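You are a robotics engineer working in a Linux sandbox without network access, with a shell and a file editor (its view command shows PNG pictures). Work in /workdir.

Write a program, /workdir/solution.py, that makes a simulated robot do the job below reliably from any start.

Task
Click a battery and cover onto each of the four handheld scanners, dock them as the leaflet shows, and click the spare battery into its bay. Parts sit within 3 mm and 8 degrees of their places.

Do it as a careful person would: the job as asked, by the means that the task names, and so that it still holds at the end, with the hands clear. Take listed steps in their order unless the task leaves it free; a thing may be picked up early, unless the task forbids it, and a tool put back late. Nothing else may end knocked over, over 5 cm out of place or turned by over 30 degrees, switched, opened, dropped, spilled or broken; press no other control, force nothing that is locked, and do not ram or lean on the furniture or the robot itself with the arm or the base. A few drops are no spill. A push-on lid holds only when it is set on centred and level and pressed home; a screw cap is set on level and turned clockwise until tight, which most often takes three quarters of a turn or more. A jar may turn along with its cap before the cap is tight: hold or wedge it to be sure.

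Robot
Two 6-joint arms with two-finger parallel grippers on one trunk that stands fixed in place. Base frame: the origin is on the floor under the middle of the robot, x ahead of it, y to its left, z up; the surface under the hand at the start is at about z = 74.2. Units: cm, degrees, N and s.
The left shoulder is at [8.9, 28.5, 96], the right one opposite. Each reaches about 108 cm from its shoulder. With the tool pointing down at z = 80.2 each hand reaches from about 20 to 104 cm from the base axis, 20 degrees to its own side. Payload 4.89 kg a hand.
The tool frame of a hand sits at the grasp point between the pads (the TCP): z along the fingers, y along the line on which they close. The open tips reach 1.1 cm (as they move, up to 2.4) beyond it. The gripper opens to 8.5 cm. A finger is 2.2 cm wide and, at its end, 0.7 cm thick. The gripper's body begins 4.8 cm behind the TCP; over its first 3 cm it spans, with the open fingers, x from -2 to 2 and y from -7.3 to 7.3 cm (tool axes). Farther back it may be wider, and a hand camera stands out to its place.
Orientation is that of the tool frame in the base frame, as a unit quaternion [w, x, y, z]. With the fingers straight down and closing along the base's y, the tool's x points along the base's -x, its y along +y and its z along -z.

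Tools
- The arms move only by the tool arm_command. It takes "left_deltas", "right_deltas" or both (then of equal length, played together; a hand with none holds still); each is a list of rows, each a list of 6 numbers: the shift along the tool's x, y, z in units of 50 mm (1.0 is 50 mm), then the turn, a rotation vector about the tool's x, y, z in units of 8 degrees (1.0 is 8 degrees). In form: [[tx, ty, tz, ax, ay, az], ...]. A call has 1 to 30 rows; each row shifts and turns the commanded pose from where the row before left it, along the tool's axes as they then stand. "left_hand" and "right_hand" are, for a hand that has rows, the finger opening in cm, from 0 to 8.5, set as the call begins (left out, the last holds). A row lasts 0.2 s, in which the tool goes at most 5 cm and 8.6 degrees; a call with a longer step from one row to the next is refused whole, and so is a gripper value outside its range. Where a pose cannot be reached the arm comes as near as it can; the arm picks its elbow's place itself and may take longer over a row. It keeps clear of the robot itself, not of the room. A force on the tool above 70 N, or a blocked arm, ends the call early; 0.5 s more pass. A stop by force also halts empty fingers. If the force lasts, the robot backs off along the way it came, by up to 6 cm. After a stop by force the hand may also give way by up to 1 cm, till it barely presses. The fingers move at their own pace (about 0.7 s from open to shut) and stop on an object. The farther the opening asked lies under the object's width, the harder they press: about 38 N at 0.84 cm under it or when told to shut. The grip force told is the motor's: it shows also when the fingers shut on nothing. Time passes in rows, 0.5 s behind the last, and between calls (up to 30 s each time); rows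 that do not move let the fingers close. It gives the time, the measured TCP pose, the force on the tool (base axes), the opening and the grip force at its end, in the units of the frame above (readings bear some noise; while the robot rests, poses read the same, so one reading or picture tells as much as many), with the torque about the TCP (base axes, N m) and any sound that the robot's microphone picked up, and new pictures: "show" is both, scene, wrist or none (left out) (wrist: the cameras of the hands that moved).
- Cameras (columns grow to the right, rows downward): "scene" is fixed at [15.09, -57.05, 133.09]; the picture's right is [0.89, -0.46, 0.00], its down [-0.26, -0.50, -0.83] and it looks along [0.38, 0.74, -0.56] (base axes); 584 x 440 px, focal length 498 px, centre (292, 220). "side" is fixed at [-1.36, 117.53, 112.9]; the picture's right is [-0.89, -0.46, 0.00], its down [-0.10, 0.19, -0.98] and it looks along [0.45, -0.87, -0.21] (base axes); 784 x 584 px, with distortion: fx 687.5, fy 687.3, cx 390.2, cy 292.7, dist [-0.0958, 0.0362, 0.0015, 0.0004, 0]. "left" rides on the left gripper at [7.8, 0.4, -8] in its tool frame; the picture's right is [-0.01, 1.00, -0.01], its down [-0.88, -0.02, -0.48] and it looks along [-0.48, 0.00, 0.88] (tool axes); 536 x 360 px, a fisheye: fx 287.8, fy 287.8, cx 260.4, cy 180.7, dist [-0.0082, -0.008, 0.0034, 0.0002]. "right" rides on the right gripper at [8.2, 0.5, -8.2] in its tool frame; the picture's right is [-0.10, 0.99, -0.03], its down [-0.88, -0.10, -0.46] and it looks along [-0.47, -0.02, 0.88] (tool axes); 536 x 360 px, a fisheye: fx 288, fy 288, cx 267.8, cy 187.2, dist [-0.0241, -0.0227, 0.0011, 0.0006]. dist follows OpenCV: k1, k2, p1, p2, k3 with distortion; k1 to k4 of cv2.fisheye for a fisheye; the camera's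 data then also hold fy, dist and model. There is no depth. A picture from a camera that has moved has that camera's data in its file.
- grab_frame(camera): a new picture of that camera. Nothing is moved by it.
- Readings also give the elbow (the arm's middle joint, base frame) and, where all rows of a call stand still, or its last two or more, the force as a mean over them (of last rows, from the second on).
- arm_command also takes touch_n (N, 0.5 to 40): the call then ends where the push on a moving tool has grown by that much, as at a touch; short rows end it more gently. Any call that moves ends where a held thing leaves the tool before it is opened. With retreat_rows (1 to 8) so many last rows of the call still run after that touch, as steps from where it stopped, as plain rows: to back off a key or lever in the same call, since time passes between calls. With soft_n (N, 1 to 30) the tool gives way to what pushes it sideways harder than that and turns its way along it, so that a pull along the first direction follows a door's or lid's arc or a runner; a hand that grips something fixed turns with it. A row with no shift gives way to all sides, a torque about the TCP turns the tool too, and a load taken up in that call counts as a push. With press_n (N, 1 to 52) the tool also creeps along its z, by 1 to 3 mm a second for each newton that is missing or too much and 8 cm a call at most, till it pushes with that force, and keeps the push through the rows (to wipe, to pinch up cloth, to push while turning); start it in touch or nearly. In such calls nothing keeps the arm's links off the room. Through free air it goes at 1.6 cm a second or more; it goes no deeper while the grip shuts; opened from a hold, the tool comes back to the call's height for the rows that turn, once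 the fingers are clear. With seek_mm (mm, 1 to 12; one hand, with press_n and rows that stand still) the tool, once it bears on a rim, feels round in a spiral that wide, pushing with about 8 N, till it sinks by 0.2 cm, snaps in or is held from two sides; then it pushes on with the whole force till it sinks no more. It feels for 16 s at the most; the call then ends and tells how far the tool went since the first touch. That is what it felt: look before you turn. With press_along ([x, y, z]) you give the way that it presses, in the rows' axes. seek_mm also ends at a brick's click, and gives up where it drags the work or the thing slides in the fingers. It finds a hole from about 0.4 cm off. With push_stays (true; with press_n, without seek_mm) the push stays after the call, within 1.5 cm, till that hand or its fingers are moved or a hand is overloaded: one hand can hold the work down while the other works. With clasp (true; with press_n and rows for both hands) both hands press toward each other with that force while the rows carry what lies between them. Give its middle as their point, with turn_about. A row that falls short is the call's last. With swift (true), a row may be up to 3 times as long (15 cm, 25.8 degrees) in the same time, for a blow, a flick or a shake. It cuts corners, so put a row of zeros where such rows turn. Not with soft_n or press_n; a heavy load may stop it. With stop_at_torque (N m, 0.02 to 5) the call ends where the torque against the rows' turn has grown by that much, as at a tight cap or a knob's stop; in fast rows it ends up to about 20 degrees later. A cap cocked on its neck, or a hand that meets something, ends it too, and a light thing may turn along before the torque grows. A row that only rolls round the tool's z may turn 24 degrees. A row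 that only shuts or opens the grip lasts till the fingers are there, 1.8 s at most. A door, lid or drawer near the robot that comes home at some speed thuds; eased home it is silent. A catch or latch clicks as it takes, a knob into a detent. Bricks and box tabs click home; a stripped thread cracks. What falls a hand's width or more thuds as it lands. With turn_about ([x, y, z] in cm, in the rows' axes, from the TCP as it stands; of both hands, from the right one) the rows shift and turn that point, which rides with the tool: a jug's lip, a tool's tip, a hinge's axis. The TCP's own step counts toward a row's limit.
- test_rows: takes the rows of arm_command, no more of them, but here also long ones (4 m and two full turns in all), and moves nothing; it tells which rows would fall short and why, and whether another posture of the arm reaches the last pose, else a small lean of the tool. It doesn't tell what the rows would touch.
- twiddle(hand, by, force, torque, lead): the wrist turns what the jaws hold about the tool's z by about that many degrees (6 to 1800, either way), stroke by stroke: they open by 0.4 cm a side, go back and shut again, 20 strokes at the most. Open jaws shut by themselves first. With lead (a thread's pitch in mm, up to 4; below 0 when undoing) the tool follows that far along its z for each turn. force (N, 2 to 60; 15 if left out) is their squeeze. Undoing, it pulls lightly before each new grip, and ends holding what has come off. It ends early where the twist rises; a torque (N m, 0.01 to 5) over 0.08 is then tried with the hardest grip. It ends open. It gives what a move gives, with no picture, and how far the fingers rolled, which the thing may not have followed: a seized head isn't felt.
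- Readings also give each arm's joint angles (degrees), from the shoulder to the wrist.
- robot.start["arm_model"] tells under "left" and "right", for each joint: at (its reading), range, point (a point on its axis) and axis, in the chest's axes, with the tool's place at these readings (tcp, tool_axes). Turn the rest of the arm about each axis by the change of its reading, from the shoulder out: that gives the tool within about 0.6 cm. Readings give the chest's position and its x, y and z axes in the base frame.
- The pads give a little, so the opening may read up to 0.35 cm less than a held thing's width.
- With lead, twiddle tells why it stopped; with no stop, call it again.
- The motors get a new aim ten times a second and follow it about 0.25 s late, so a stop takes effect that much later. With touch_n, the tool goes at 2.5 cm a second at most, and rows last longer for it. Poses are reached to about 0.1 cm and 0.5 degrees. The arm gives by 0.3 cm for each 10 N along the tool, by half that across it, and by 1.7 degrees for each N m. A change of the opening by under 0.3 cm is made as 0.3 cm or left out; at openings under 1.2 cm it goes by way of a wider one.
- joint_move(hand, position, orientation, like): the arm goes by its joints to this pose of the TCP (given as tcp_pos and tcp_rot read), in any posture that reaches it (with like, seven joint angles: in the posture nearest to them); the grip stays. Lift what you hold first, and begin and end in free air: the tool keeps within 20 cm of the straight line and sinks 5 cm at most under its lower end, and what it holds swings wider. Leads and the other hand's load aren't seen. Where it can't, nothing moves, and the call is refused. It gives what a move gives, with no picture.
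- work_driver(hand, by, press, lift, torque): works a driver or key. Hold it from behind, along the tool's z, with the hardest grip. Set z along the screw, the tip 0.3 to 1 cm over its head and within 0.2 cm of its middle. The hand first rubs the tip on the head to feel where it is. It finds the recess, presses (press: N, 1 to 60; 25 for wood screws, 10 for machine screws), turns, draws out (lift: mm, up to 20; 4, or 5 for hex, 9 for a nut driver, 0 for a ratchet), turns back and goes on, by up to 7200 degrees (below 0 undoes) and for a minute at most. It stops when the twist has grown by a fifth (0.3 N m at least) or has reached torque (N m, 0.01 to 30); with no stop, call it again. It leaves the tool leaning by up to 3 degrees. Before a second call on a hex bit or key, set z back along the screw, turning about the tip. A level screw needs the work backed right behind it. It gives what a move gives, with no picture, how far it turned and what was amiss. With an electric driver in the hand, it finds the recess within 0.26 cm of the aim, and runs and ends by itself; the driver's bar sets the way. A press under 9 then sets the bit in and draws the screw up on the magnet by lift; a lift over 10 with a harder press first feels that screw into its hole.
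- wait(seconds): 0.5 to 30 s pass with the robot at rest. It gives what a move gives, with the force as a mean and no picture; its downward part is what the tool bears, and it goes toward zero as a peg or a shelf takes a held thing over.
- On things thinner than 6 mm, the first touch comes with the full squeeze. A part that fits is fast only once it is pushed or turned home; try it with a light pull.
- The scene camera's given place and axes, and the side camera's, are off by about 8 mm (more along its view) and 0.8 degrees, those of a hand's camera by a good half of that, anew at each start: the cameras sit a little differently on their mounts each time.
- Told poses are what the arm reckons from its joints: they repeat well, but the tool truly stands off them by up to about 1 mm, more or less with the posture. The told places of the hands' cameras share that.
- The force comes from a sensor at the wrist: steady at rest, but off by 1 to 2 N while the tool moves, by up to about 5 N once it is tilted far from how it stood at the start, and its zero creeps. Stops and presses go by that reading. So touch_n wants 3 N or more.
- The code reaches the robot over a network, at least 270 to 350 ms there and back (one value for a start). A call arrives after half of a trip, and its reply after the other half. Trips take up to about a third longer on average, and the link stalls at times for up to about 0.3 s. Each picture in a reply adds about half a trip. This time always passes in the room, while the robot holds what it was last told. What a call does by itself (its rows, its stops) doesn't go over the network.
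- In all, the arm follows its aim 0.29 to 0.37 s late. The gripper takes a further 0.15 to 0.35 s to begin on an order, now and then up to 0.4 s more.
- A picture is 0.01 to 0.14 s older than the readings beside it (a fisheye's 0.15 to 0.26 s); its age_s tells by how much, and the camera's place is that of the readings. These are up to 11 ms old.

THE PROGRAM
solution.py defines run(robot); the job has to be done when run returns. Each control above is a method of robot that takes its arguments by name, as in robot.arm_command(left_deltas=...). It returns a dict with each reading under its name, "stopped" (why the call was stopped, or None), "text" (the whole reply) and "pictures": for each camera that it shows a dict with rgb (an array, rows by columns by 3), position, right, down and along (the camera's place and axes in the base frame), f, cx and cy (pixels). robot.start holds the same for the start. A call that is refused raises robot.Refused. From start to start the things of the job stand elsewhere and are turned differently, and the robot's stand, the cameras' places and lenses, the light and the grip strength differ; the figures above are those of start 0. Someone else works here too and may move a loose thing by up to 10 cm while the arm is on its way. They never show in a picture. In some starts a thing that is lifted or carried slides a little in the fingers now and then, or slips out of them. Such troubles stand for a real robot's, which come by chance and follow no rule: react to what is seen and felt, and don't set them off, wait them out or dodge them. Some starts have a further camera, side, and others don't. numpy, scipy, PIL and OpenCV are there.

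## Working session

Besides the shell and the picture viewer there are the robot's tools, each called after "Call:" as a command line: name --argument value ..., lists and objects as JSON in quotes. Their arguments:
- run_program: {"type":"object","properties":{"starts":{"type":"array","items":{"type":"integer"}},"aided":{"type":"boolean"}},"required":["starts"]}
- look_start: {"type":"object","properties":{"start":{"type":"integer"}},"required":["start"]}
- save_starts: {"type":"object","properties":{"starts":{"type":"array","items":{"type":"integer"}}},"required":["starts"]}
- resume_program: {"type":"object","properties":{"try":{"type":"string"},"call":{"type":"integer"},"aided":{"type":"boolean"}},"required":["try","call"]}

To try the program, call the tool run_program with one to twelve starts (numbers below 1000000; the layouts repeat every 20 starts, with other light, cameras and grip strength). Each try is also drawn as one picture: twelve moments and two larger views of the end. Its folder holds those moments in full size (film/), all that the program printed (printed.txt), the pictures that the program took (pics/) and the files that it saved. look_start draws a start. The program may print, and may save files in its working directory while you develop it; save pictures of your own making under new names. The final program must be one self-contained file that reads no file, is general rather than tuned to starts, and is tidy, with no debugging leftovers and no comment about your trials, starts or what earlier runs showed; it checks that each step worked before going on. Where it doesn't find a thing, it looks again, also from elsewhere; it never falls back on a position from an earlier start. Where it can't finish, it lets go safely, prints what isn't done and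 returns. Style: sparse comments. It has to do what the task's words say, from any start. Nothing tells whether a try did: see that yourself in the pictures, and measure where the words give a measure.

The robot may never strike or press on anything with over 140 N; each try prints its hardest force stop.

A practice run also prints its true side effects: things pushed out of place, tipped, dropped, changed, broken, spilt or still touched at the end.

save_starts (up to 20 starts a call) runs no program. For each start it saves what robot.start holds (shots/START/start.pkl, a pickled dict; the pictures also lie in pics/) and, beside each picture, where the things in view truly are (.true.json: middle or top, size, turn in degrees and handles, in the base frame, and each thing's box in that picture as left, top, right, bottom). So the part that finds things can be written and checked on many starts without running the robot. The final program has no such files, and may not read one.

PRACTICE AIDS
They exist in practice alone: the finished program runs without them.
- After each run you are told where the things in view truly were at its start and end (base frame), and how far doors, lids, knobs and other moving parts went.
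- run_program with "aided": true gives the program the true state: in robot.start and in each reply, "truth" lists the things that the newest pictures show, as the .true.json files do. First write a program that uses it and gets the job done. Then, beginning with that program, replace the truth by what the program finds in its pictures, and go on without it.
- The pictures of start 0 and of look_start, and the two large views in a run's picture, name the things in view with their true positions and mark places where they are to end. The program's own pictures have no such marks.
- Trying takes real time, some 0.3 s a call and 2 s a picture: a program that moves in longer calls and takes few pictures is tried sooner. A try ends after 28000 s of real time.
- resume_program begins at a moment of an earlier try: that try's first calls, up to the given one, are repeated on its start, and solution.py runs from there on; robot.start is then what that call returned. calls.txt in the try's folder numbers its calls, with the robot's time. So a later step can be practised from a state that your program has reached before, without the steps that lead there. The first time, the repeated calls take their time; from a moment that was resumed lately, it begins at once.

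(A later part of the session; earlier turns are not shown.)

```bash
cd /workdir/dev && cat src/0_head.py src/1_shapes.py src/2_vision.py
```

```text
"""Fit a battery and a cover to four scanners, dock them, and stow the spare battery.

Units are cm and degrees; poses are 4 x 4 matrices in the robot's base frame.
"""
import collections
import functools
import itertools

import cv2
import numpy as np
from scipy.optimize import linear_sum_assignment
from scipy.spatial.distance import cdist
from scipy.spatial.transform import Rotation

inv, norm = np.linalg.inv, np.linalg.norm
UP = np.array([0.0, 0.0, 1.0])


class Trouble(Exception):
    """A step did not work out; the job looks again and takes it up anew."""


def frame(x=0.0, y=0.0, z=0.0, yaw=0.0, pitch=0.0, roll=0.0):
    pose = np.eye(4)
    pose[:3, :3] = Rotation.from_euler("ZYX", [yaw, pitch, roll], degrees=True).as_matrix()
    pose[:3, 3] = x, y, z
    return pose


def lifted(pose, by):
    return frame(z=by) @ pose


def twist(step):
    """Pose of a shift (cm) and a rotation vector (rad)."""
    pose = np.eye(4)
    pose[:3, :3] = cv2.Rodrigues(np.array(step[3:6], float))[0]
    pose[:3, 3] = step[:3]
    return pose


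def apply(pose, points):
    return np.asarray(points, float) @ pose[:3, :3].T + pose[:3, 3]


def unit(v):
    return v / (norm(v, axis=-1, keepdims=True) + 1e-12)


def ramp(value, none, full):
    return np.clip((value - none) / (full - none), 0, 1)


def heading(pose):
    return np.degrees(np.arctan2(pose[1, 0], pose[0, 0]))


def turn_between(a, b):
    return np.degrees(cv2.Rodrigues(a[:3, :3].T @ b[:3, :3])[0].ravel())


def askew(a, b):
    """The angle between the lengths of two things, whichever way round they lie."""
    return np.degrees(np.arccos(min(abs(a[:3, 1] @ b[:3, 1]), 1.0)))


def apart(a, b):
    return norm(a[:3, 3] - b[:3, 3])


def cheapest(options):
    """The option with the least cost, which is its first entry."""
    return min(options, key=lambda option: option[0])


DOWN = frame(pitch=180)
NEVER = 1e3


# ---------------------------------------------------------------- what the things look like

YELLOW = np.array([0.5, 0.5, -1.0])
TEAL = np.array([-1.0, 0.5, 0.5])
BRIGHT = np.array([0.3, 0.5, 0.2])
DARK = -BRIGHT
GREEN = np.array([-0.7, 1.0, -0.3])
GREEN_BLUE = np.array([0.0, 0.6, 0.4])
AXES = np.eye(3)


class Shape:
    """A rigid kind of thing: solid blocks, visible edges and a template seen from above.

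    Its frame lies in the middle of the underside, with z up and y along its length.
    """

    def __init__(self, name, size, tint, symmetric=True):
        self.name, self.size, self.tint, self.symmetric = name, np.array(size), tint, symmetric
        self.kind, self.blocks, self.coloured, self.marks, self.patches = self, [], [], [], []

    def carrying(self, part, seat):
        """This shape with a part in its bay (an offset without a turn)."""
        both = Shape(self.name, self.size, self.tint, self.symmetric)
        both.kind, shift = self, seat[:3, 3]
        centre, half = part.blocks[0][0] + shift, part.size / 2
        both.blocks, both.coloured = self.blocks + [(centre, half)], self.coloured + [((centre, half), part.tint)]
        both.marks = [m for m in self.marks if (abs(m[:3] - centre) > half).any()]
        both.marks += [[*(m[:3] + shift), *m[3:]] for m in part.marks]
        both.patches = self.patches + [(shift, part.size, 0.0)]
        return both

    @property
    def core(self):
        """The blocks that can hide the shape's own edges."""
        centre, half = self.blocks[0]
        return [(centre, half - 0.3)] + self.blocks[1:]

    @property
    def middle(self):
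        return frame(z=self.size[2] / 2)

    def flipped(self, **turn):
        """A turn about the shape's middle."""
        return self.middle @ frame(**turn) @ inv(self.middle)

    def skin(self, step):
        """Points on the blocks' faces, and their normals scaled by the area that each stands for."""
        samples = []
        for (centre, half), k, side in itertools.product(self.blocks, range(3), (-1, 1)):
            counts = np.where(AXES[k], 1, np.ceil(2 * half / step)).astype(int)
            area = 4 * half[k - 1] * half[k - 2] / counts.prod()
            for index in np.ndindex(*counts):
                place = np.where(AXES[k], side, (2 * np.array(index) + 1) / counts - 1)
                samples.append((centre + half * place, side * area * AXES[k]))
        points, normals = (np.array(column) for column in zip(*samples))
        outer = Solids([(np.eye(4), self.blocks)]).distance(points + 0.05 * unit(normals)) > 0
        return points[outer], normals[outer]

    def block(self, low, high):
        low, high = np.array(low, float), np.array(high, float)
        self.blocks.append(((low + high) / 2, (high - low) / 2))
        self.coloured.append((self.blocks[-1], self.tint))

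    def inlay(self, centre, size):
        self.coloured.append(((np.array(centre), np.array(size) / 2 + 0.15), DARK))

    def edge(self, a, b, face, out, tint, weight=1.0, detail=9.0, radius=None, line=False):
        """An edge across which `tint` falls toward `out`; with a radius, only on the outline."""
        a, b = np.array(a, float), np.array(b, float)
        count = int(np.clip(norm(b - a) / 0.45, 2, 18))
        for t in (np.arange(count) + 0.5) / count:
            self.marks.append([*(a + (b - a) * t), *unit(b - a), *face, *out, *tint,
                               weight, detail, -1 if radius is None else radius, line])

    def body(self, radius, weight=1.0, in_shade=0.25, foot=0.0):
        half = (self.size - foot * UP) / 2
        self.block(half * (-1, -1, 0), self.size * (0.5, 0.5, 1))
        for k, s, t in itertools.product(range(3), (-1, 1), (-1, 1)):
            face, out = s * AXES[k - 1], t * AXES[k - 2]
            middle = (half[2] + foot) * UP + (face + out) * (half - radius)
            span = AXES[k] * (half[k] - radius - 0.15)
            shaded = min(face[2], out[2]) < 0 or k == 2
            self.edge(middle - span, middle + span, face, out, self.tint,
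                      weight * (in_shade if shaded else 1.0), radius=radius)

    def panel(self, centre, size, tint, face=UP, level=None, **how):
        """A rectangle on a face in which `tint` is higher than around it."""
        centre, sides = np.array(centre, float), AXES[face == 0]
        for k, s in itertools.product(range(2), (-1, 1)):
            middle = centre + s * sides[k] * size[k] / 2
            span = sides[1 - k] * max(size[1 - k] / 2 - 0.2, 0.1)
            self.edge(middle - span, middle + span, face, s * sides[k], tint, **how)
        if level is not None:
            self.patches.append((centre, size, level))

    def brackets(self, centre, tint, inset=0.0, **how):
        """The four corner walls of a battery bay."""
        for sx, sy in itertools.product((-1, 1), repeat=2):
            corner = np.array(centre) + (sx * (2.1 - inset), sy * (3.1 - inset), 0)
            for k, out in ((0, sy * AXES[1]), (1, sx * AXES[0])):
                back = -(sx, sy)[k] * AXES[k]
                self.edge(corner + 0.25 * back, corner + 1.3 * back, UP, out, tint, **how)

    def template(self, scale, surround):
        margin = 0.9
        xs, ys = (np.arange(-n, n + 1) / scale for n in ((self.size[:2] / 2 + margin) * scale).astype(int))
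        image = np.full((len(ys), len(xs)), surround, np.float32)
        for centre, size, level in [((0, 0), self.size, 1.0)] + self.patches:
            inside = [np.clip((size[k] / 2 - abs(v - centre[k])) * scale + 0.5, 0, 1)
                      for k, v in enumerate((xs, ys))]
            image += np.outer(inside[1], inside[0]) * (level - image)
        return image


SCANNER_BAY = frame(0, 0.65, 1.88)
SPARE_BAY = frame(0, -2.9, 1.6)
POCKETS = [frame(x, 3.4, 1.4) for x in (-13.2, -4.4, 4.4, 13.2)]
DOCKED = [pocket @ frame(0, -0.93, 7.35, yaw=180, roll=90) for pocket in POCKETS]


def battery_shape():
    shape = Shape("battery", (3.6, 5.6, 1.3), YELLOW)
    shape.body(0.1, weight=0.6)
    for y in (-1.8, 0, 1.8):
        shape.panel((0, y, 1.32), (2.8, 0.6), DARK, level=0.0, detail=0.6)
    return shape


def cover_shape():
    shape = Shape("cover", (4.74, 6.74, 1.63), DARK)
    shape.body(0.05)
    for y in (-1.2, -0.6, 0, 0.6, 1.2):
        shape.panel((0, y, 1.69), (3.0, 0.25), 2.5 * DARK, detail=0.25, weight=1.5 if abs(y) > 1 else 0.5)
    return shape


def scanner_shape():
    shape = Shape("scanner", (5.6, 14.7, 1.88), TEAL, symmetric=False)
    shape.body(0.3, foot=0.1)
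    shape.panel((0, 5.95, 1.9), (4.2, 1.8), -GREEN_BLUE, level=0.2, detail=0.6)
    shape.patches.append((SCANNER_BAY[:3, 3], (4.2, 6.2), 0.2))
    shape.brackets((0, 0.65, 2.1), -GREEN_BLUE, detail=0.7)
    shape.panel((0, 7.4, 1.1), (3.65, 1.1), -TEAL, face=AXES[1], detail=0.9)
    shape.panel((0, -1.78, 0), (1.9, 0.85), YELLOW, face=-UP, detail=0.85, weight=2.0)
    shape.panel((0, 0.03, 0.1), (4.87, 13.05), -TEAL, face=-UP, detail=0.4)
    shape.inlay((0, 5.95, 1.88), (4.2, 1.8, 0.3))
    shape.inlay((0, 0.65, 1.88), (4.2, 6.2, 0.3))
    shape.inlay((0, 0, 0), (4.5, 12.7, 0))
    return shape


def dock_shape():
    shape = Shape("dock", (35.9, 12.6, 1.6), DARK, symmetric=False)
    shape.body(0.35, in_shade=0.05)
    shape.brackets((0, -2.9, 1.69), 2 * YELLOW, inset=0.13, line=True, weight=3.0)
    for pocket in POCKETS:
        x, y, z = pocket[:3, 3]
        shape.block((x - 3.6, y - 1.85, z), (x + 3.6, y + 1.85, 4.2))
        shape.inlay((x, y, 4.2), (6.2, 2.6, 0))
        shape.panel((x, y, 4.25), (6.84, 3.27), 3 * BRIGHT, line=True, detail=0.45)
        shape.panel((x, 0.6, 1.68), (0.48, 0.48), GREEN, detail=0.4, weight=0.5)
        shape.patches.append(((x, y), (6.4, 2.6), 1.3))
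    shape.patches += [((-6, -3.2), (5.6, 2.3), 0.6), ((10, -3.2), (9.3, 2.3), 0.6)]
    return shape


BATTERY, COVER, SCANNER, DOCK = battery_shape(), cover_shape(), scanner_shape(), dock_shape()
LOADED, COVERED = SCANNER.carrying(BATTERY, SCANNER_BAY), SCANNER.carrying(COVER, SCANNER_BAY)
STOCKED = DOCK.carrying(BATTERY, SPARE_BAY)
WANTED = {DOCK: 1, SCANNER: 4, BATTERY: 5, COVER: 4}


def tip_depth(opening):
    """How far the fingertips reach beyond the TCP."""
    return np.sqrt(33.05 - (opening / 2 - 0.55) ** 2) - 3.3


def gripper_blocks(opening):
    tip, inner = tip_depth(opening), opening / 2
    hand = Shape("gripper", (0, 0, 0), None)
    for s in (-1, 1):
        for half, y0, y1, z0, z1 in ((1.15, 0, 1.0, 1.6, 0), (1.15, 0, 1.7, 3.8, 1.6),
                                     (2.0, -0.3, 2.6, 5.2, 3.8), (2.0, -1.2, 4.4, 7.2, 5.2)):
            ys = sorted((s * (inner + y0), s * (inner + y1)))
            hand.block((-half, ys[0], tip - z0), (half, ys[1], tip - z1))
    hand.block((-3.8, -7.3, -16), (3.8, 7.3, -5.6))
    return hand.blocks


class Solids:
    """Oriented boxes, for clearance and line-of-sight questions."""

    def __init__(self, placed):
        boxes = [(pose[:3, :3], apply(pose, centre), half) for pose, blocks in placed for centre, half in blocks]
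        self.axes, self.centres, self.halves = (np.array(column) for column in zip(*boxes))

    def local(self, points):
        return (points[None] - self.centres[:, None]) @ self.axes

    def distance(self, points):
        q = abs(self.local(points)) - self.halves[:, None]
        return (norm(np.maximum(q, 0), axis=2) + np.minimum(q.max(2), 0)).min(0)

    def entries(self, eye, points):
        """For each box, the share of the way from the eye to each point that lies before it."""
        start = self.local(eye[None])
        way = self.local(points) - start + 1e-9
        half = self.halves[:, None] - 0.06
        a, b = (-half - start) / way, (half - start) / way
        enter, leave = np.minimum(a, b).max(2), np.maximum(a, b).min(2)
        return np.where((enter < leave) & (leave > 0), np.minimum(enter, 1), 1)

    def hide(self, eye, points):
        return self.entries(eye, points).min(0) < 1 - 0.25 / norm(points - eye, axis=1)


# ---------------------------------------------------------------- seeing

FLAT = (0, 1, 5)


def camera_pose(picture):
    u, _, v = np.linalg.svd(np.column_stack([picture[k] for k in ("right", "down", "along")]))
    pose = frame(*picture["position"])
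    pose[:3, :3] = u @ v
    return pose


class View:
    """One picture of a hand's fisheye camera."""

    def __init__(self, picture, hand, tool, opening):
        self.hand, self.tool, self.opening = hand, tool, opening
        self.load = [(hand.load.pose, hand.load.shape.blocks)] if hand.load else []
        self.image = cv2.GaussianBlur(np.asarray(picture["rgb"], np.float32), (0, 0), 0.7)
        self.told = camera_pose(picture)
        self.focal = np.array([picture["f"], picture.get("fy", picture["f"])])
        self.centre = np.array([picture["cx"], picture["cy"]])
        self.lens = [*picture["dist"][3::-1], 1.0]

    @property
    def pose(self):
        return self.told @ twist(self.hand.mount_error)

    def pixels(self, q):
        r = np.hypot(q[..., 0], q[..., 1]) + 1e-9
        angle = np.arctan2(r, q[..., 2])
        return q[..., :2] * (angle * np.polyval(self.lens, angle ** 2) / r)[..., None] * self.focal + self.centre

    def project(self, points):
        return self.pixels(apply(inv(self.pose), points))

    def frames(self, points, border=4):
        q = apply(inv(self.pose), points)
        uv = self.pixels(q)
        limit = np.array(self.image.shape[1::-1]) - border
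        return ((uv > border) & (uv < limit)).all(-1) & (unit(q)[..., 2] > 0.62)

    def sample(self, uv):
        uv = uv.astype(np.float32)
        return cv2.remap(self.image, uv[..., 0], uv[..., 1], cv2.INTER_LINEAR, borderMode=cv2.BORDER_REPLICATE)

    def solids(self, placed=()):
        return Solids([(self.tool, gripper_blocks(self.opening)), *placed])

    def colours(self, grid, placed=()):
        """The colours at a grid of points, and where they can be seen."""
        seen = self.frames(grid)
        coarse = grid[::3, ::3]
        hidden = self.solids([*placed, *self.load]).hide(self.pose[:3, 3], coarse.reshape(-1, 3)).reshape(coarse.shape[:2])
        hidden = cv2.dilate(hidden.astype(np.uint8), np.ones((2, 2))).repeat(3, 0).repeat(3, 1)
        return self.sample(self.project(grid)), seen & (hidden[:grid.shape[0], :grid.shape[1]] == 0)


class Edges:
    """The edges of a shape that a view ought to show, and the picture's response across them."""

    def __init__(self, view, shape, pose, solids, reach):
        marks = np.array(shape.marks)
        points, along, face, out, tint = (marks[:, k:k + 3] for k in range(0, 15, 3))
        weight, detail, radius, line = marks[:, 15:].T
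        self.view, self.pose = view, pose
        camera = inv(view.pose) @ pose
        eye = inv(camera)[:3, 3]
        sight = unit(eye - points)
        across = unit(np.cross(along, sight))
        outline = radius >= 0
        if pose[2, 2] < 1 - 1e-9:
            weight = np.where(outline, 0.8, weight)
        across *= np.sign((across * (out + face * outline[:, None])).sum(1))[:, None]
        points = points + across * np.maximum(radius, 0)[:, None]
        facing, beside = (sight * face).sum(1), (sight * out).sum(1)
        scale = view.focal[0] / norm(eye - points, axis=1)
        keep = np.where(outline, facing * beside < 0, facing > 0.25)
        keep &= detail * scale * np.where(outline, 1, abs((across * out).sum(1))) > 2.6
        total = weight[keep].sum()
        world = apply(pose, points)
        keep &= view.frames(world) & ~solids.hide(view.pose[:3, 3], world)
        self.shown = weight[keep].sum() / max(total, 1e-6)
        self.points, self.weight, self.line = points[keep], weight[keep], line[keep] > 0
        if keep.sum() < 8:
            self.shown = 0.0
            return
        self.scale, self.detail = np.median(scale[keep]), (detail * scale)[keep]

        def shift(step):
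            return (view.pixels(apply(camera, self.points + 1e-3 * step)) - self.uv) / 1e-3

        self.uv = view.pixels(apply(camera, self.points))
        tangent = unit(shift(along[keep]))
        self.normal = tangent[:, ::-1] * (1, -1)
        self.normal *= np.sign((self.normal * shift(across[keep])).sum(1))[:, None]
        motions = [*AXES, *(np.cross(axis, self.points) for axis in AXES)]
        self.slopes = np.column_stack([(shift(m) * self.normal).sum(1) for m in motions])
        self.reach = int(reach * self.scale) + 5
        steps = np.arange(-self.reach - 2, self.reach + 3)[None, :, None] * self.normal[:, None] + self.uv[:, None]
        colour = sum(view.sample(steps + k * tangent[:, None]) for k in (-1.5, 0, 1.5)) / 3
        level = (colour * tint[keep][:, None]).sum(2)
        fall = (level[:, 1:-3] - level[:, 3:-1]) / 2
        ridge = (2 * level[:, 2:-2] - level[:, :-4] - level[:, 4:]) / 4
        self.response = np.where(self.line[:, None], ridge, fall)

    def best_step(self, free, spans):
        """Exhaustive search for the small motion that lays the edges on the picture's."""
        slopes = self.slopes[:, free]
        counts = np.clip(spans * np.percentile(abs(slopes), 85, axis=0) / 1.5, 1, 14).astype(int) + 1
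        steps = np.array(list(itertools.product(*(np.linspace(-s, s, 2 * n + 1) for s, n in zip(spans, counts)))))
        merit = np.maximum(self.response, 0)
        merit = cv2.GaussianBlur(merit / (merit + 5), (5, 1), 0.8)
        index = np.clip(np.rint(steps @ slopes.T).astype(int) + self.reach, 0, 2 * self.reach)
        return steps[np.argmax(merit[np.arange(len(merit)), index] @ self.weight)]

    def offsets(self, within):
        """For each mark, the distance (px) to the picture's edge; NaN where there is none."""
        r = self.response
        peak = (r[:, 1:-1] >= r[:, :-2]) & (r[:, 1:-1] > r[:, 2:])
        place = np.arange(1 - self.reach, self.reach)
        merit = np.where(peak & (abs(place) <= within), r[:, 1:-1], 0)
        k = merit.argmax(1)
        a, b, c = (r[np.arange(len(r)), k + i] for i in range(3))
        strong = (merit.max(1) > 2.5) & (b > 0.4 * r[:, self.reach - 4:self.reach + 5].max(1))
        strong &= within <= np.maximum(self.detail, 4)
        return np.where(strong, place[k] + 0.5 * (a - c) / np.minimum(a - 2 * b + c, -1e-6), np.nan)


def edges_in(views, shape, pose, placed, reach=0.0):
    found = (Edges(view, shape, pose, view.solids(placed), reach) for view in views)
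    return [edges for edges in found if edges.shown > 0]


def refine(views, shape, pose, free, spans, placed, windows):
    """Draw a pose onto the edges that lie within ever narrower windows (px).

    Returns the pose, the share of edges that agree with it, and those edges.
    """
    for within in windows:
        found = edges_in(views, shape, pose, placed, max(within - 4, 0) / 6)
        if not found:
            return pose, 0.0, found
        offset = np.concatenate([e.offsets(within) for e in found])
        slopes = np.vstack([e.slopes[:, free] for e in found])
        weight = np.concatenate([e.weight for e in found])
        hit, offset, step = np.isfinite(offset), np.nan_to_num(offset), np.zeros(len(free))
        for _ in range(5):
            w = weight * hit / (1 + ((offset - slopes @ step) / max(0.8, within / 2 - 1.2)) ** 2)
            step = np.linalg.solve(slopes.T * w @ slopes + np.diag(0.3 / spans ** 2), slopes.T @ (w * offset))
        pose = pose @ twist(step @ np.eye(6)[free])
    tolerance = np.concatenate([np.full(len(e.weight), 0.8 + 0.03 * e.scale) for e in found])
    agree = hit & (abs(offset - slopes @ step) < tolerance)
    return pose, weight[agree].sum() / weight.sum(), found


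def fit(views, shape, pose, free=FLAT, slack=(1.0, 8.0), placed=()):
    """Refine a pose, after searching its first three `free` motions within `slack` (cm, degrees).

    Returns the pose, the share of edges that agree with it, and the share that is in sight.
    """
    free = list(free)
    spans = np.array([slack[0] if k < 3 else np.radians(slack[1]) for k in free])
    reach = 1.5 * slack[0] + np.radians(slack[1]) * shape.size.max() / 2
    for share in (1.0, 0.25):
        found = edges_in(views, shape, pose, placed, share * reach)
        if found:
            step = max(found, key=lambda e: e.shown * e.scale).best_step(free[:3], share * spans[:3])
            pose = pose @ twist(step @ np.eye(6)[free[:3]])
    pose, support, found = refine(views, shape, pose, free, spans, placed, (4, 3, 2, 2)[len(free) == 3:])
    return pose, support, max((e.shown for e in found), default=0.0)


def best_fit(views, shape, pose, free, slacks, placed):
    """The best of the fits within several slacks; a later one has to be clearly better."""
    fits = [fit(views, shape, pose, free, slack, placed) for slack in slacks]
    return fits[np.argmax([support - 0.04 * k for k, (_, support, _) in enumerate(fits)])]


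def level_grid(centre, radius, scale, z):
    steps = np.arange(-int(radius * scale), int(radius * scale) + 1) / scale
    x, y = np.meshgrid(centre[0] + steps, centre[1] + steps)
    return np.dstack([x, y, np.full_like(x, z)])


def spot(view, shape, bench, centre, radius):
    """Rough poses at which the picture, seen from above, is like the shape lying on the bench."""
    scale, turn, surround, floor, guesses = {
        DOCK: (1.5, 4, 0.0, 0.35, 2), SCANNER: (2, 10, -0.2, 0.55, 1),
        BATTERY: (3.5, 12, 0.3, 0.5, 1), COVER: (2, 12, 0.0, 0.45, 24)}[shape.kind]
    grid = level_grid(centre, radius, scale, bench + 0.85 * shape.size[2])
    colour, seen = view.colours(grid)
    if seen.sum() < 50:
        return []
    level = (colour @ shape.tint).astype(np.float32)
    level[~seen] = np.median(level[seen])
    grain = 5 * (np.indices(level.shape).sum(0) % 2 * 2 - 1).astype(np.float32)
    template = shape.template(scale, surround)
    middle, found = len(grid) // 2, []
    for yaw in range(0, 180 if shape.symmetric else 360, turn):
        warp = cv2.getRotationMatrix2D((middle, middle), yaw, 1)
        turned = cv2.warpAffine(level, warp, level.shape, borderMode=cv2.BORDER_REPLICATE)
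        match = cv2.matchTemplate(turned + grain, template, cv2.TM_CCOEFF_NORMED)
        for v, u in np.argwhere((match > floor) & (match == cv2.dilate(match, np.ones((5, 5))))):
            x, y = (np.array([u, v]) + np.array(template.shape[::-1]) // 2 - middle) / scale
            found.append((match[v, u], frame(*centre[:2], bench, yaw) @ frame(x, y)))
    kept = []
    for likeness, pose in sorted(found, key=lambda f: -f[0]):
        rivals = [other for _, other in kept if apart(pose, other) < 0.7 * shape.size[:2].min()]
        if len(rivals) < guesses and all(askew(pose, other) > 6 or apart(pose, other) > 1.2 for other in rivals):
            kept.append((likeness, pose))
    return kept


def calibrate(views, scene):
    """Adjust the cameras' mounts, the bench's height and the things' places until all views agree."""
    things, hands = scene.things, list({view.hand.name: view.hand for view in views}.values())
    count = 6 * len(hands) + 1 + 3 * len(things)
    for slack in ((1.8, 5), (0.6, 2), (0.3, 1), (0.3, 1)):
        rows, misses, weights = [], [], []
        for view, (k, thing) in itertools.product(views, enumerate(things)):
            placed = [(t.pose, t.shape.core if t is thing else t.shape.blocks) for t in things]
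            pose, support, shown = fit([view], thing.shape, thing.pose, slack=slack, placed=placed)
            if support < 0.55 or shown < 0.35:
                continue
            edges = Edges(view, thing.shape, pose, view.solids(placed), 0)
            if edges.shown == 0:
                continue
            offset, camera, gap = edges.offsets(2), inv(pose) @ view.pose, inv(pose) @ thing.pose
            turn, first = camera[:3, :3], 6 * hands.index(view.hand)
            carried = np.block([[turn, np.cross(camera[:3, 3], turn.T).T], [np.zeros((3, 3)), turn]])
            row = np.zeros((len(offset), count))
            row[:, first:first + 6] = -edges.slopes @ carried
            row[:, -1] = edges.slopes[:, 2]
            row[:, 6 * len(hands) + 3 * k + np.arange(3)] = edges.slopes[:, FLAT]
            rows.append(row)
            gap = np.r_[gap[:3, 3], np.radians(turn_between(np.eye(4), gap))]
            misses.append(np.nan_to_num(offset) - edges.slopes @ gap)
            weights.append(edges.weight * np.isfinite(offset))
        if not rows:
            raise Trouble("nothing to calibrate the cameras on")
        rows, misses, weights = np.vstack(rows), np.concatenate(misses), np.concatenate(weights)
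        prior = np.r_[np.tile([4, 4, 4, 1e4, 1e4, 1e4], len(hands)), np.ones(count - 6 * len(hands))]
        w = weights
        for _ in range(8):
            step = np.linalg.solve(rows.T * w @ rows + np.diag(prior), rows.T @ (w * misses))
            w = weights / (1 + ((misses - rows @ step) / 0.7) ** 2)
        for k, hand in enumerate(hands):
            hand.mount_error = hand.mount_error + step[6 * k:6 * k + 6]
        for thing, (x, y, yaw) in zip(things, step[6 * len(hands):-1].reshape(-1, 3)):
            thing.pose = thing.pose @ frame(x, y, step[-1], np.degrees(yaw))
        scene.bench += step[-1]
    scene.calibrated = True
```

```bash
cd /workdir/dev && cat src/3_scene.py src/3b_trace.py
```

```text
# ---------------------------------------------------------------- the bench and what is on it

BENCH_GUESS = 74.2
LEAFLET_WIDTH = 42.0


class Thing:
    def __init__(self, shape, pose):
        self.shape, self.pose = shape, pose
        self.pocket = None
        self.held = self.lost = self.astray = self.pressed = self.upright = False
        self.tried, self.misses = [], 0


def against_bench(colour, bench_colour):
    """Brightness, blueness and redness of colours, relative to the bench's own."""
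    red, green, blue = np.moveaxis(np.log(colour / bench_colour + 0.08), -1, 0)
    return colour @ BRIGHT / (bench_colour @ BRIGHT), blue - (red + green) / 2, red - green


class Ground:
    """A map of the bench top: where it is bare, and what else stands on it."""

    SCALE, RADIUS = 2, 64

    def __init__(self, views, scene):
        self.z = scene.bench
        self.grid = level_grid(scene.centre + (18, 0, 0), self.RADIUS, self.SCALE, self.z)
        placed = scene.placed()
        gap = Solids(placed).distance(self.grid.reshape(-1, 3) + 0.5 * UP).reshape(self.grid.shape[:2])
        between = (gap > 1.5) & (gap < 5)
        bare, known, low = (np.zeros(gap.shape, bool) for _ in range(3))
        for view in views:
            colour, seen = view.colours(self.grid, placed)
            if (seen & between).sum() < 200:
                continue
            reference = np.median(colour[seen & between], 0)
            bright, blue, red = against_bench(cv2.GaussianBlur(colour, (0, 0), 0.8), reference)
            bare |= seen & (np.hypot(blue, red) < 0.07) & (bright > 0.35)
            known |= seen
            steep = unit(view.pose[:3, 3] - self.grid)[..., 2] > 0.8
            low |= view.colours(self.grid)[1] & steep & (against_bench(colour, reference)[2] > 0.4)
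        self.bare = self.opened(bare, 1.0)
        self.front = self.front_edge()
        depth = apply(inv(self.front), self.grid)[..., 1]
        self.leaflet = self.find_leaflet(np.where(self.bare, 1, -1) * known)
        local = apply(inv(self.leaflet), self.grid)
        leaflet = (abs(local[..., 0]) < LEAFLET_WIDTH / 2 + 1) & (local[..., 1] > -1)
        foreign = ~self.bare & (gap > np.where(known, 0.8, 3.0)) & (depth > 1) & ~leaflet
        tall = self.opened(foreign, 7.5)
        low = self.opened(foreign, 3.6) | low & (gap > 0.4) & (depth > 0) & ~leaflet
        self.clutter = [(self.distance_to(tall), 8.5), (self.distance_to(low), 1.3)]
        self.room = self.distance_to(tall | low | leaflet | (depth < 0))
        self.plain = ~(foreign | leaflet) & (depth > 0.5)
        self.fixtures = [
            (self.leaflet @ frame(roll=-30), [(np.array([0, 1, 15.0]), np.array([21.5, 1, 15.3]))]),
            (self.leaflet, [(np.array([0, 15, z / 2]), np.array([21.5, 15 - 0.6 * z, z / 2])) for z in (7, 14, 21)]),
            (self.front, [(np.array([0, np.percentile(depth[self.bare], 99.8) + 12, 0]), np.array([200, 10, 200]))])]

    def opened(self, mask, width):
        size = int(width * self.SCALE) // 2 * 2 + 1
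        disc = cv2.getStructuringElement(cv2.MORPH_ELLIPSE, (size, size))
        return cv2.morphologyEx(mask.astype(np.uint8), cv2.MORPH_OPEN, disc) > 0

    def distance_to(self, mask):
        outside, inside = (cv2.distanceTransform(m.astype(np.uint8), cv2.DIST_L2, 5) for m in (~mask, mask))
        return np.clip(outside - inside, -100, 100) / self.SCALE - 0.5 / self.SCALE

    def at(self, layer, points):
        index = np.rint((np.asarray(points)[..., :2] - self.grid[0, 0, :2]) * self.SCALE).astype(int)
        index = np.clip(index, 0, len(self.grid) - 1)
        return layer[index[..., 1], index[..., 0]]

    def front_edge(self):
        """A frame on the bench's near edge, with y pointing across the bench."""
        points = self.grid[self.opened(self.bare, 2.5)]
        best = []
        for yaw in np.arange(-130, -49.0):
            local = apply(frame(yaw=-yaw), points)
            edge = np.percentile(local[:, 1], 0.2)
            spread = np.unique(np.rint(local[abs(local[:, 1] - edge) < 0.8, 0]))
            best.append((len(spread), yaw, edge))
        _, yaw, edge = max(best)
        return frame(z=self.z, yaw=yaw) @ frame(y=edge - 0.5)

    def find_leaflet(self, evidence):
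        """The leaflet's foot: a wide patch that is not bench, with bench before and beside it."""
        s, middle, best = self.SCALE, len(self.grid) // 2, []
        template = np.ones((11 * s + 1, int((LEAFLET_WIDTH + 6) * s) + 1), np.float32)
        template[3 * s:, 3 * s:-3 * s] = -0.6
        for yaw in heading(self.front) + np.arange(-30, 31, 1.5):
            warp = cv2.getRotationMatrix2D((middle, middle), yaw, 1)
            turned = cv2.warpAffine(evidence.astype(np.float32), warp, evidence.shape)
            _, merit, _, (u, v) = cv2.minMaxLoc(cv2.matchTemplate(turned, template, cv2.TM_CCORR))
            best.append((merit, yaw, (u + template.shape[1] // 2 - middle) / s, (v - 0.5 - middle) / s + 3))
        _, yaw, x, y = max(best)
        return frame(*self.grid[middle, middle], yaw) @ frame(x, y)

    def distance(self, points):
        heights = points[:, 2] - self.z
        return np.min([np.maximum(self.at(layer, points), heights - top) for layer, top in self.clutter], 0)


class Scene:
    def __init__(self):
        self.things, self.ground = [], None
        self.bench, self.calibrated = BENCH_GUESS, False

    @property
    def dock(self):
        return self.all(DOCK)[0]

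    @property
    def centre(self):
        return np.median([t.pose[:3, 3] for t in self.all(SCANNER)], 0)

    def all(self, kind):
        return [t for t in self.things if t.shape.kind is kind]

    def lacks(self, kind):
        return len(self.all(kind)) < WANTED[kind]

    def placed(self, *without):
        return [(t.pose, t.shape.blocks) for t in self.things if not t.lost and t not in without]

    def haunts(self):
        """The space that things which have fallen may take up, if they landed the way up they were held."""
        return [(frame(*t.pose[:2, 3], self.bench), [(np.zeros(3), np.array([8, 8, abs(t.pose[2, :3]) @ t.shape.size + 2]))])
                for t in self.things if t.lost and t.astray]

    def riders(self, thing):
        return [t for t in self.things if t.pocket is not None and thing is self.dock]

    def blockers(self, thing=None, shape=None, pose=None):
        """All that may stand between a camera and a thing of this shape and pose, what it carries included."""
        riders = self.riders(thing)
        own = [(pose, shape.core)] + [(pose @ DOCKED[t.pocket], t.shape.blocks) for t in riders] if shape else []
        return self.placed(thing, *riders) + own + (self.ground.fixtures[:2] if self.ground else [])

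    def has_room(self, shape, pose, thing=None, overlap=0.0):
        """Whether a shape fits among the known things; a cover is hollow, and may lie over a battery."""
        inner = apply(pose, [(x, y, 0.5) for x in (-0.3, 0, 0.3) for y in (-0.3, 0, 0.3)] * shape.size)
        if self.ground and self.ground.at(self.ground.room, pose[:3, 3]) < -3.5:
            return False
        others = [(place, [(centre, half)]) for place, blocks in self.placed(thing, *self.riders(thing))
                  for centre, half in blocks if shape is not COVER or (half != BATTERY.size / 2).any()]
        return not others or np.mean(Solids(others).distance(inner) <= 0) <= overlap

    def darkness(self, view, pose):
        """How fully this is a dark thing with bench round it (0 to 1), and no print, tape or shadow."""
        free = self.ground.grid[::4, ::4][self.ground.bare[::4, ::4]]
        free = free[view.frames(free)]
        free = free[~view.solids(self.blockers()).hide(view.pose[:3, 3], free)]
        if len(free) < 20:
            return 0.0
        reference = np.median(view.sample(view.project(free)[None])[0], 0)
        angles = np.linspace(0, 2 * np.pi, 48, endpoint=False)
        ring = np.column_stack([np.cos(angles), np.sin(angles), 0 * angles])
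        ring /= abs(ring).max(1, keepdims=True)
        points = np.stack([ring * (2.1, 3.1, 0) + 1.7 * UP, ring * (3.9, 4.9, 0) + 0.8 * UP])
        bright, blue, red = against_bench(view.sample(view.project(apply(pose, points))), reference)
        benchlike = (np.hypot(blue[1], red[1]) < 0.11) & (bright[1] > 0.4)
        if benchlike.mean() < 0.25:
            return 0.0
        around = np.median(bright[1][benchlike])
        return np.mean(bright[0] < min(0.7 * around, (around + np.median(bright[0])) / 2)) ** 3

    def search(self, views, shape, centre=None, radius=48, thing=None):
        """Poses, best first, at which the views show a shape where no other thing is known to be."""
        found, slacks = [], ((0.7, 8), (1.7, 8)) if shape is COVER else ((1, 8),)
        for view in views:
            middle = view.pose[:2, 3] if centre is None else centre
            for likeness, rough in spot(view, shape, self.bench, middle, radius):
                if not self.has_room(shape, rough, thing):
                    continue
                for yaw in (0,) if shape.symmetric else (0, 180):
                    turned = rough @ frame(yaw=yaw)
                    placed = self.blockers(thing, shape, turned)
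                    pose, support, shown = best_fit([view], shape, turned, FLAT, slacks, placed)
                    if support < 0.5 or shown < 0.55:
                        continue
                    if self.calibrated and len(views) > 1:
                        pose, support, _ = fit(views, shape, pose, slack=(0.3, 2), placed=placed)
                    if shape is COVER:
                        support *= self.darkness(view, pose)
                    if support > 0.4:
                        found.append((support * (likeness * shown) ** 0.5, pose))
        return sorted(found, key=lambda f: -f[0])

    def discover(self, views, shape):
        for merit, pose in self.search(views, shape):
            if self.lacks(shape) and self.has_room(shape, pose):
                self.things.append(Thing(shape, pose))

    def put(self, thing, pose):
        thing.pose, thing.lost = pose, False
        for scanner in self.riders(thing):
            scanner.pose = pose @ DOCKED[scanner.pocket]

    def confirm(self, thing, views):
        """Refit a thing near its known place; False if the views do not show it there."""
        placed = self.blockers(thing, thing.shape, thing.pose)
        pose, support, shown = best_fit(views, thing.shape, thing.pose, FLAT, ((0.7, 5), (0.25, 2)), placed)
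        if support > 0.6 and shown > 0.1:
            self.put(thing, pose)
            return True
        return False

    def review(self, views):
        """Refit the things on the bench that are well in sight."""
        for thing in self.things:
            seeing = [view for view in views if view.frames(thing.pose[:3, 3], 60) and apart(view.pose, thing.pose) < 38]
            if seeing and thing.pocket is None and not (thing.lost or thing.held or thing.astray):
                if not self.confirm(thing, seeing) and thing is not self.dock:
                    self.find(thing, seeing[:1], 6)

    def find(self, thing, views, radius=None):
        """Search for a thing round its last place, or everywhere."""
        where = (thing.pose[:2, 3], radius + thing.shape.size.max() / 2) if radius else ()
        for merit, pose in self.search(views, thing.shape, *where, thing=thing)[:1]:
            if merit > 0.45:
                self.put(thing, pose)
                return True
        return False


# ---------------------------------------------------------------- finding what has fallen

class Traces:
    """Where a view shows the colours of a lost thing that nothing known accounts for, mapped on the bench."""

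    def __init__(self, view, scene, thing, centre, radius, scale):
        self.eye, self.scale = view.pose[:3, 3], scale
        self.grid = grid = level_grid(centre, radius, scale, scene.bench)
        colour, seen = view.colours(grid)
        known = [(t.pose, [block], tint) for t in scene.things if not t.lost for block, tint in t.shape.coloured]
        entries = Solids([entry[:2] for entry in known] + scene.ground.fixtures[:2]).entries(self.eye, grid.reshape(-1, 3))
        share, block = entries.min(0).reshape(seen.shape), entries.argmin(0).reshape(seen.shape)
        self.heights = self.eye[2] + share * (scene.bench - self.eye[2])
        plain = scene.ground.at(scene.ground.plain, grid)
        surface = np.where(share < 1, (block + 2) * (block < len(known)), plain)
        bench = seen & (surface == 1)
        self.evidence = []
        for like, unlike in self.sort(colour, np.median(colour[bench], 0) if bench.any() else 255 * np.ones(3), thing.shape):
            usual = np.zeros_like(like)
            for k in np.unique(surface[seen]):
                if k < 2 or known[k - 2][2] is DARK or known[k - 2][2] is thing.shape.tint:
                    usual[surface == k] = np.median(like[seen & (surface == k)])
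            fresh = np.maximum(like - cv2.dilate(usual, np.ones((3, 3))), 0) * np.where(surface, 1, 0.1)
            self.evidence.append((fresh * (self.heights < scene.bench + 6) - 1.5 * unlike) * seen)
        self.evidence = np.array(self.evidence)

    def sort(self, colour, bench_colour, shape):
        """How surely each colour is the shape's, and how surely it is not; a scanner's dark parts come second."""
        def purity(c, tint):
            return c @ tint / (c.mean(-1) + 12)

        def closed(layer, width):
            return cv2.morphologyEx(layer.astype(np.float32), cv2.MORPH_CLOSE, np.ones((int(width * self.scale) | 1,) * 2))

        yellow, teal = (ramp(purity(colour, tint) - max(purity(bench_colour, tint), 0), 0.12, 0.3) for tint in (YELLOW, TEAL))
        light = np.maximum(closed(colour @ BRIGHT, 9), 0.7 * bench_colour @ BRIGHT)
        same_hue = ramp(np.hypot(*against_bench(cv2.blur(colour, (3, 3)), bench_colour)[1:]), 0.14, 0.07)
        shade = colour @ BRIGHT / light * (0.7 + 0.3 * same_hue) + np.maximum(yellow, teal)
        if shape.kind is BATTERY:
            return [(closed(yellow, 1), 1 - closed(yellow, 1))]
        dark, pale = ramp(np.log(shade + 0.01), -0.2, -1.8), ramp(shade, 0.6, 0.8)
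        if shape.kind is COVER:
            return [(1 - closed(1 - dark, 1), pale)]
        benchlike, rimmed, broad = pale * same_hue, closed(teal, 5.5), 1 - closed(1 - teal, 1.2)
        return [(teal, 0.3 * (1 - closed(teal, 1.5)) + 0.7 * benchlike),
                (np.maximum(0.7 * rimmed, 0.4 * dark) * (1 - broad), benchlike + 0.3 * broad)]

    def at(self, points, layers):
        """The evidence for points in space; none where they would be hidden."""
        way = points - self.eye
        hits = self.eye[:2] + way[..., :2] * ((self.grid[0, 0, 2] - self.eye[2]) / way[..., 2:])
        x, y = np.moveaxis(np.rint((hits - self.grid[0, 0, :2]) * self.scale).astype(int), -1, 0).clip(0, len(self.grid) - 1)
        return self.evidence[layers, y, x] * (points[..., 2] > self.heights[y, x] - 0.7)

    def peaks(self, shape):
        """The strengths and places of the blots of evidence."""
        blots = cv2.GaussianBlur(np.maximum(self.evidence.max(0), 0), (0, 0), 0.4 * shape.size[0] * self.scale)
        tops = (blots > 0.15) & (blots == cv2.dilate(blots, np.ones((7, 7))))
        return [(strength, point + 1.5 * unit(self.eye - point)) for strength, point in zip(blots[tops], self.grid[tops])]


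def tumble(views, scene, thing, point):
    """Rough poses, any way up, in which a thing would rest near a point and account for the traces."""
    shape, count, random = thing.shape, 240, np.random.default_rng()
    traces = [Traces(view, scene, thing, point, 2.2 * shape.size[1], 3) for view in views]
    points, normals = shape.skin(shape.size[1] / 20 + 0.6)
    layers = sum((abs(points - centre) < half + 0.01).all(1) for (centre, half), tint in shape.coloured if tint is not shape.tint)
    points, solid = apply(inv(shape.middle), points), (normals[:, 2] >= 0) | (shape is not COVER)
    others = Solids([(t.pose, t.shape.blocks) for t in scene.things if t is scene.dock
                     or not t.lost and norm(t.pose[:3, 3] - point) < 12 + shape.size[1] / 2])

    def merit(turns, places):
        axes = turns.as_matrix().transpose(0, 2, 1)
        world, facing = points @ axes + places[:, None], normals @ axes
        shown = sum((np.maximum((facing * unit(t.eye - world)).sum(2), 0) * t.at(world, np.minimum(layers, 1))).sum(1) for t in traces)
        gap = np.minimum(others.distance(world.reshape(-1, 3)).reshape(count, -1), world[..., 2] - scene.bench)[:, solid].min(1)
        return (shown / len(traces) / shape.size[:2].prod() - 0.3 * np.maximum(abs(gap - 0.1) - 0.2, 0)
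                - 0.01 * (places[:, 2] - scene.bench))

    angles = random.uniform(-180, 180, (count, 3))
    angles[count // 3:, 1:] = np.rint(angles[count // 3:, 1:] / 90) * (90, 0)
    angles[:count // 8] = Rotation.from_matrix(thing.pose[:3, :3]).as_euler("ZYX", degrees=True)
    turns = Rotation.from_euler("ZYX", angles, degrees=True)
    places = np.r_[point[:2], scene.bench + 0.8] + random.normal(0, (2, 2, 1), (count, 3))
    places[:count // 16, :2] += thing.pose[:2, 3] - point[:2]
    places[:, 2] += abs(turns.as_matrix()[:, 2]) @ shape.size / 2
    merits = merit(turns, places)
    for spread in np.geomspace(1, 0.08, 70):
        stride = spread * random.normal(size=(count, 6)) * (random.random((count, 6)) < 0.5)
        new_turns = Rotation.from_rotvec(stride[:, 3:] * 0.5) * turns
        new_places = places + stride[:, :3] * (1.6, 1.6, 1)
        new_merits = merit(new_turns, new_places)
        better = new_merits > merits
        turns = Rotation.from_quat(np.where(better[:, None], new_turns.as_quat(), turns.as_quat()))
        places[better], merits[better] = new_places[better], new_merits[better]
    kept = {True: [], False: []}
    for k in np.argsort(-merits)[:count // 2]:
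        pose = twist(np.r_[places[k], turns[k].as_rotvec()])
        alike = kept[abs(pose[2, 2]) > 0.6]
        if all(apart(pose, other) > 1 or abs(np.diag(pose.T[:3, :3] @ other[:3, :3])).min() < 0.95 for other in alike):
            alike.append(pose)
    return [pose @ inv(shape.middle) for pose in kept[True][:12] + kept[False][:4]]


def leads(views, scene, thing, radius):
    """Places, the likeliest first, at which the views show something like a lost thing."""
    found = [(0.25, np.r_[thing.pose[:2, 3], scene.bench])]
    for view in views:
        centre = thing.pose[:3, 3] if radius else view.pose[:3, 3]
        found += Traces(view, scene, thing, centre, radius or 40, 2).peaks(thing.shape)
        found += [(merit, pose[:3, 3]) for merit, pose in scene.search([view], thing.shape, centre, radius or 40, thing)[:1]]
    return [point for _, point in sorted(found, key=lambda f: 0.012 * norm((f[1] - thing.pose[:3, 3])[:2]) - f[0])]


def trace(views, scene, thing, point):
    """Find how a thing lies near a point, whichever way up; False if it is not there."""
    shape, spans, every = thing.shape, np.array([1, 1, 1, 0.3, 0.3, 0.3]), list(range(6))
    plate = Solids([(scene.dock.pose, DOCK.blocks[:1])])

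    def settled(pose, windows):
        for stage in (windows[:-3], windows[-3:]):
            pose, support, found = refine(views, shape, pose, every, spans, scene.blockers(thing, shape, pose), stage)
        points = apply(pose, np.array(shape.marks)[:, :3])
        sunk = min(plate.distance(points).min(), points[:, 2].min() - scene.bench) < -0.5
        possible = not sunk and scene.has_room(shape, pose, thing, overlap=0.5)
        return (support - 0.42) * sum(e.weight.sum() for e in found) * possible, support, pose

    roughs = tumble(views, scene, thing, point)
    roughs += [pose for _, pose in scene.search(views[:1], shape, point, 4 + shape.size[1], thing)[:1]]
    flips = [shape.flipped(pitch=pitch, yaw=yaw) for pitch in (0, 180) for yaw in (0, 180)[:2 - shape.symmetric]]
    fits = [settled(rough @ flip, (14, 11, 8, 6, 4, 3, 2)) for rough in roughs for flip in flips]
    best = max(fits, key=lambda f: f[0])[2]
    seats = [scene.dock.pose @ seat for seat in DOCKED if shape is COVERED]
    docked = [fit(views, shape, seat, (2, 3, 0), (0.7, 6), scene.blockers(thing, shape, seat))[0] for seat in seats]
    fits += [settled(pose, (6, 4, 3, 2, 2)) for pose in docked + [best @ flip for flip in flips]]
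    merit, support, pose = max(fits, key=lambda f: f[0])
    by_clutter = scene.ground.at(scene.ground.room, pose[:3, 3]) < 1.5
    if support < (0.7 if by_clutter else 0.55) or merit < 15:
        return False
    thing.astray = pose[2, 2] < np.cos(np.radians(4)) or pose[2, 3] > scene.bench + 0.4
    scene.put(thing, pose if thing.astray else frame(*pose[:2, 3], scene.bench, heading(pose)))
    for k, seat in enumerate(seats):
        if apart(pose, seat) < 1.2 and norm(turn_between(pose, seat)) < 10:
            thing.pocket, thing.astray, thing.upright = k, False, False
    return True
```

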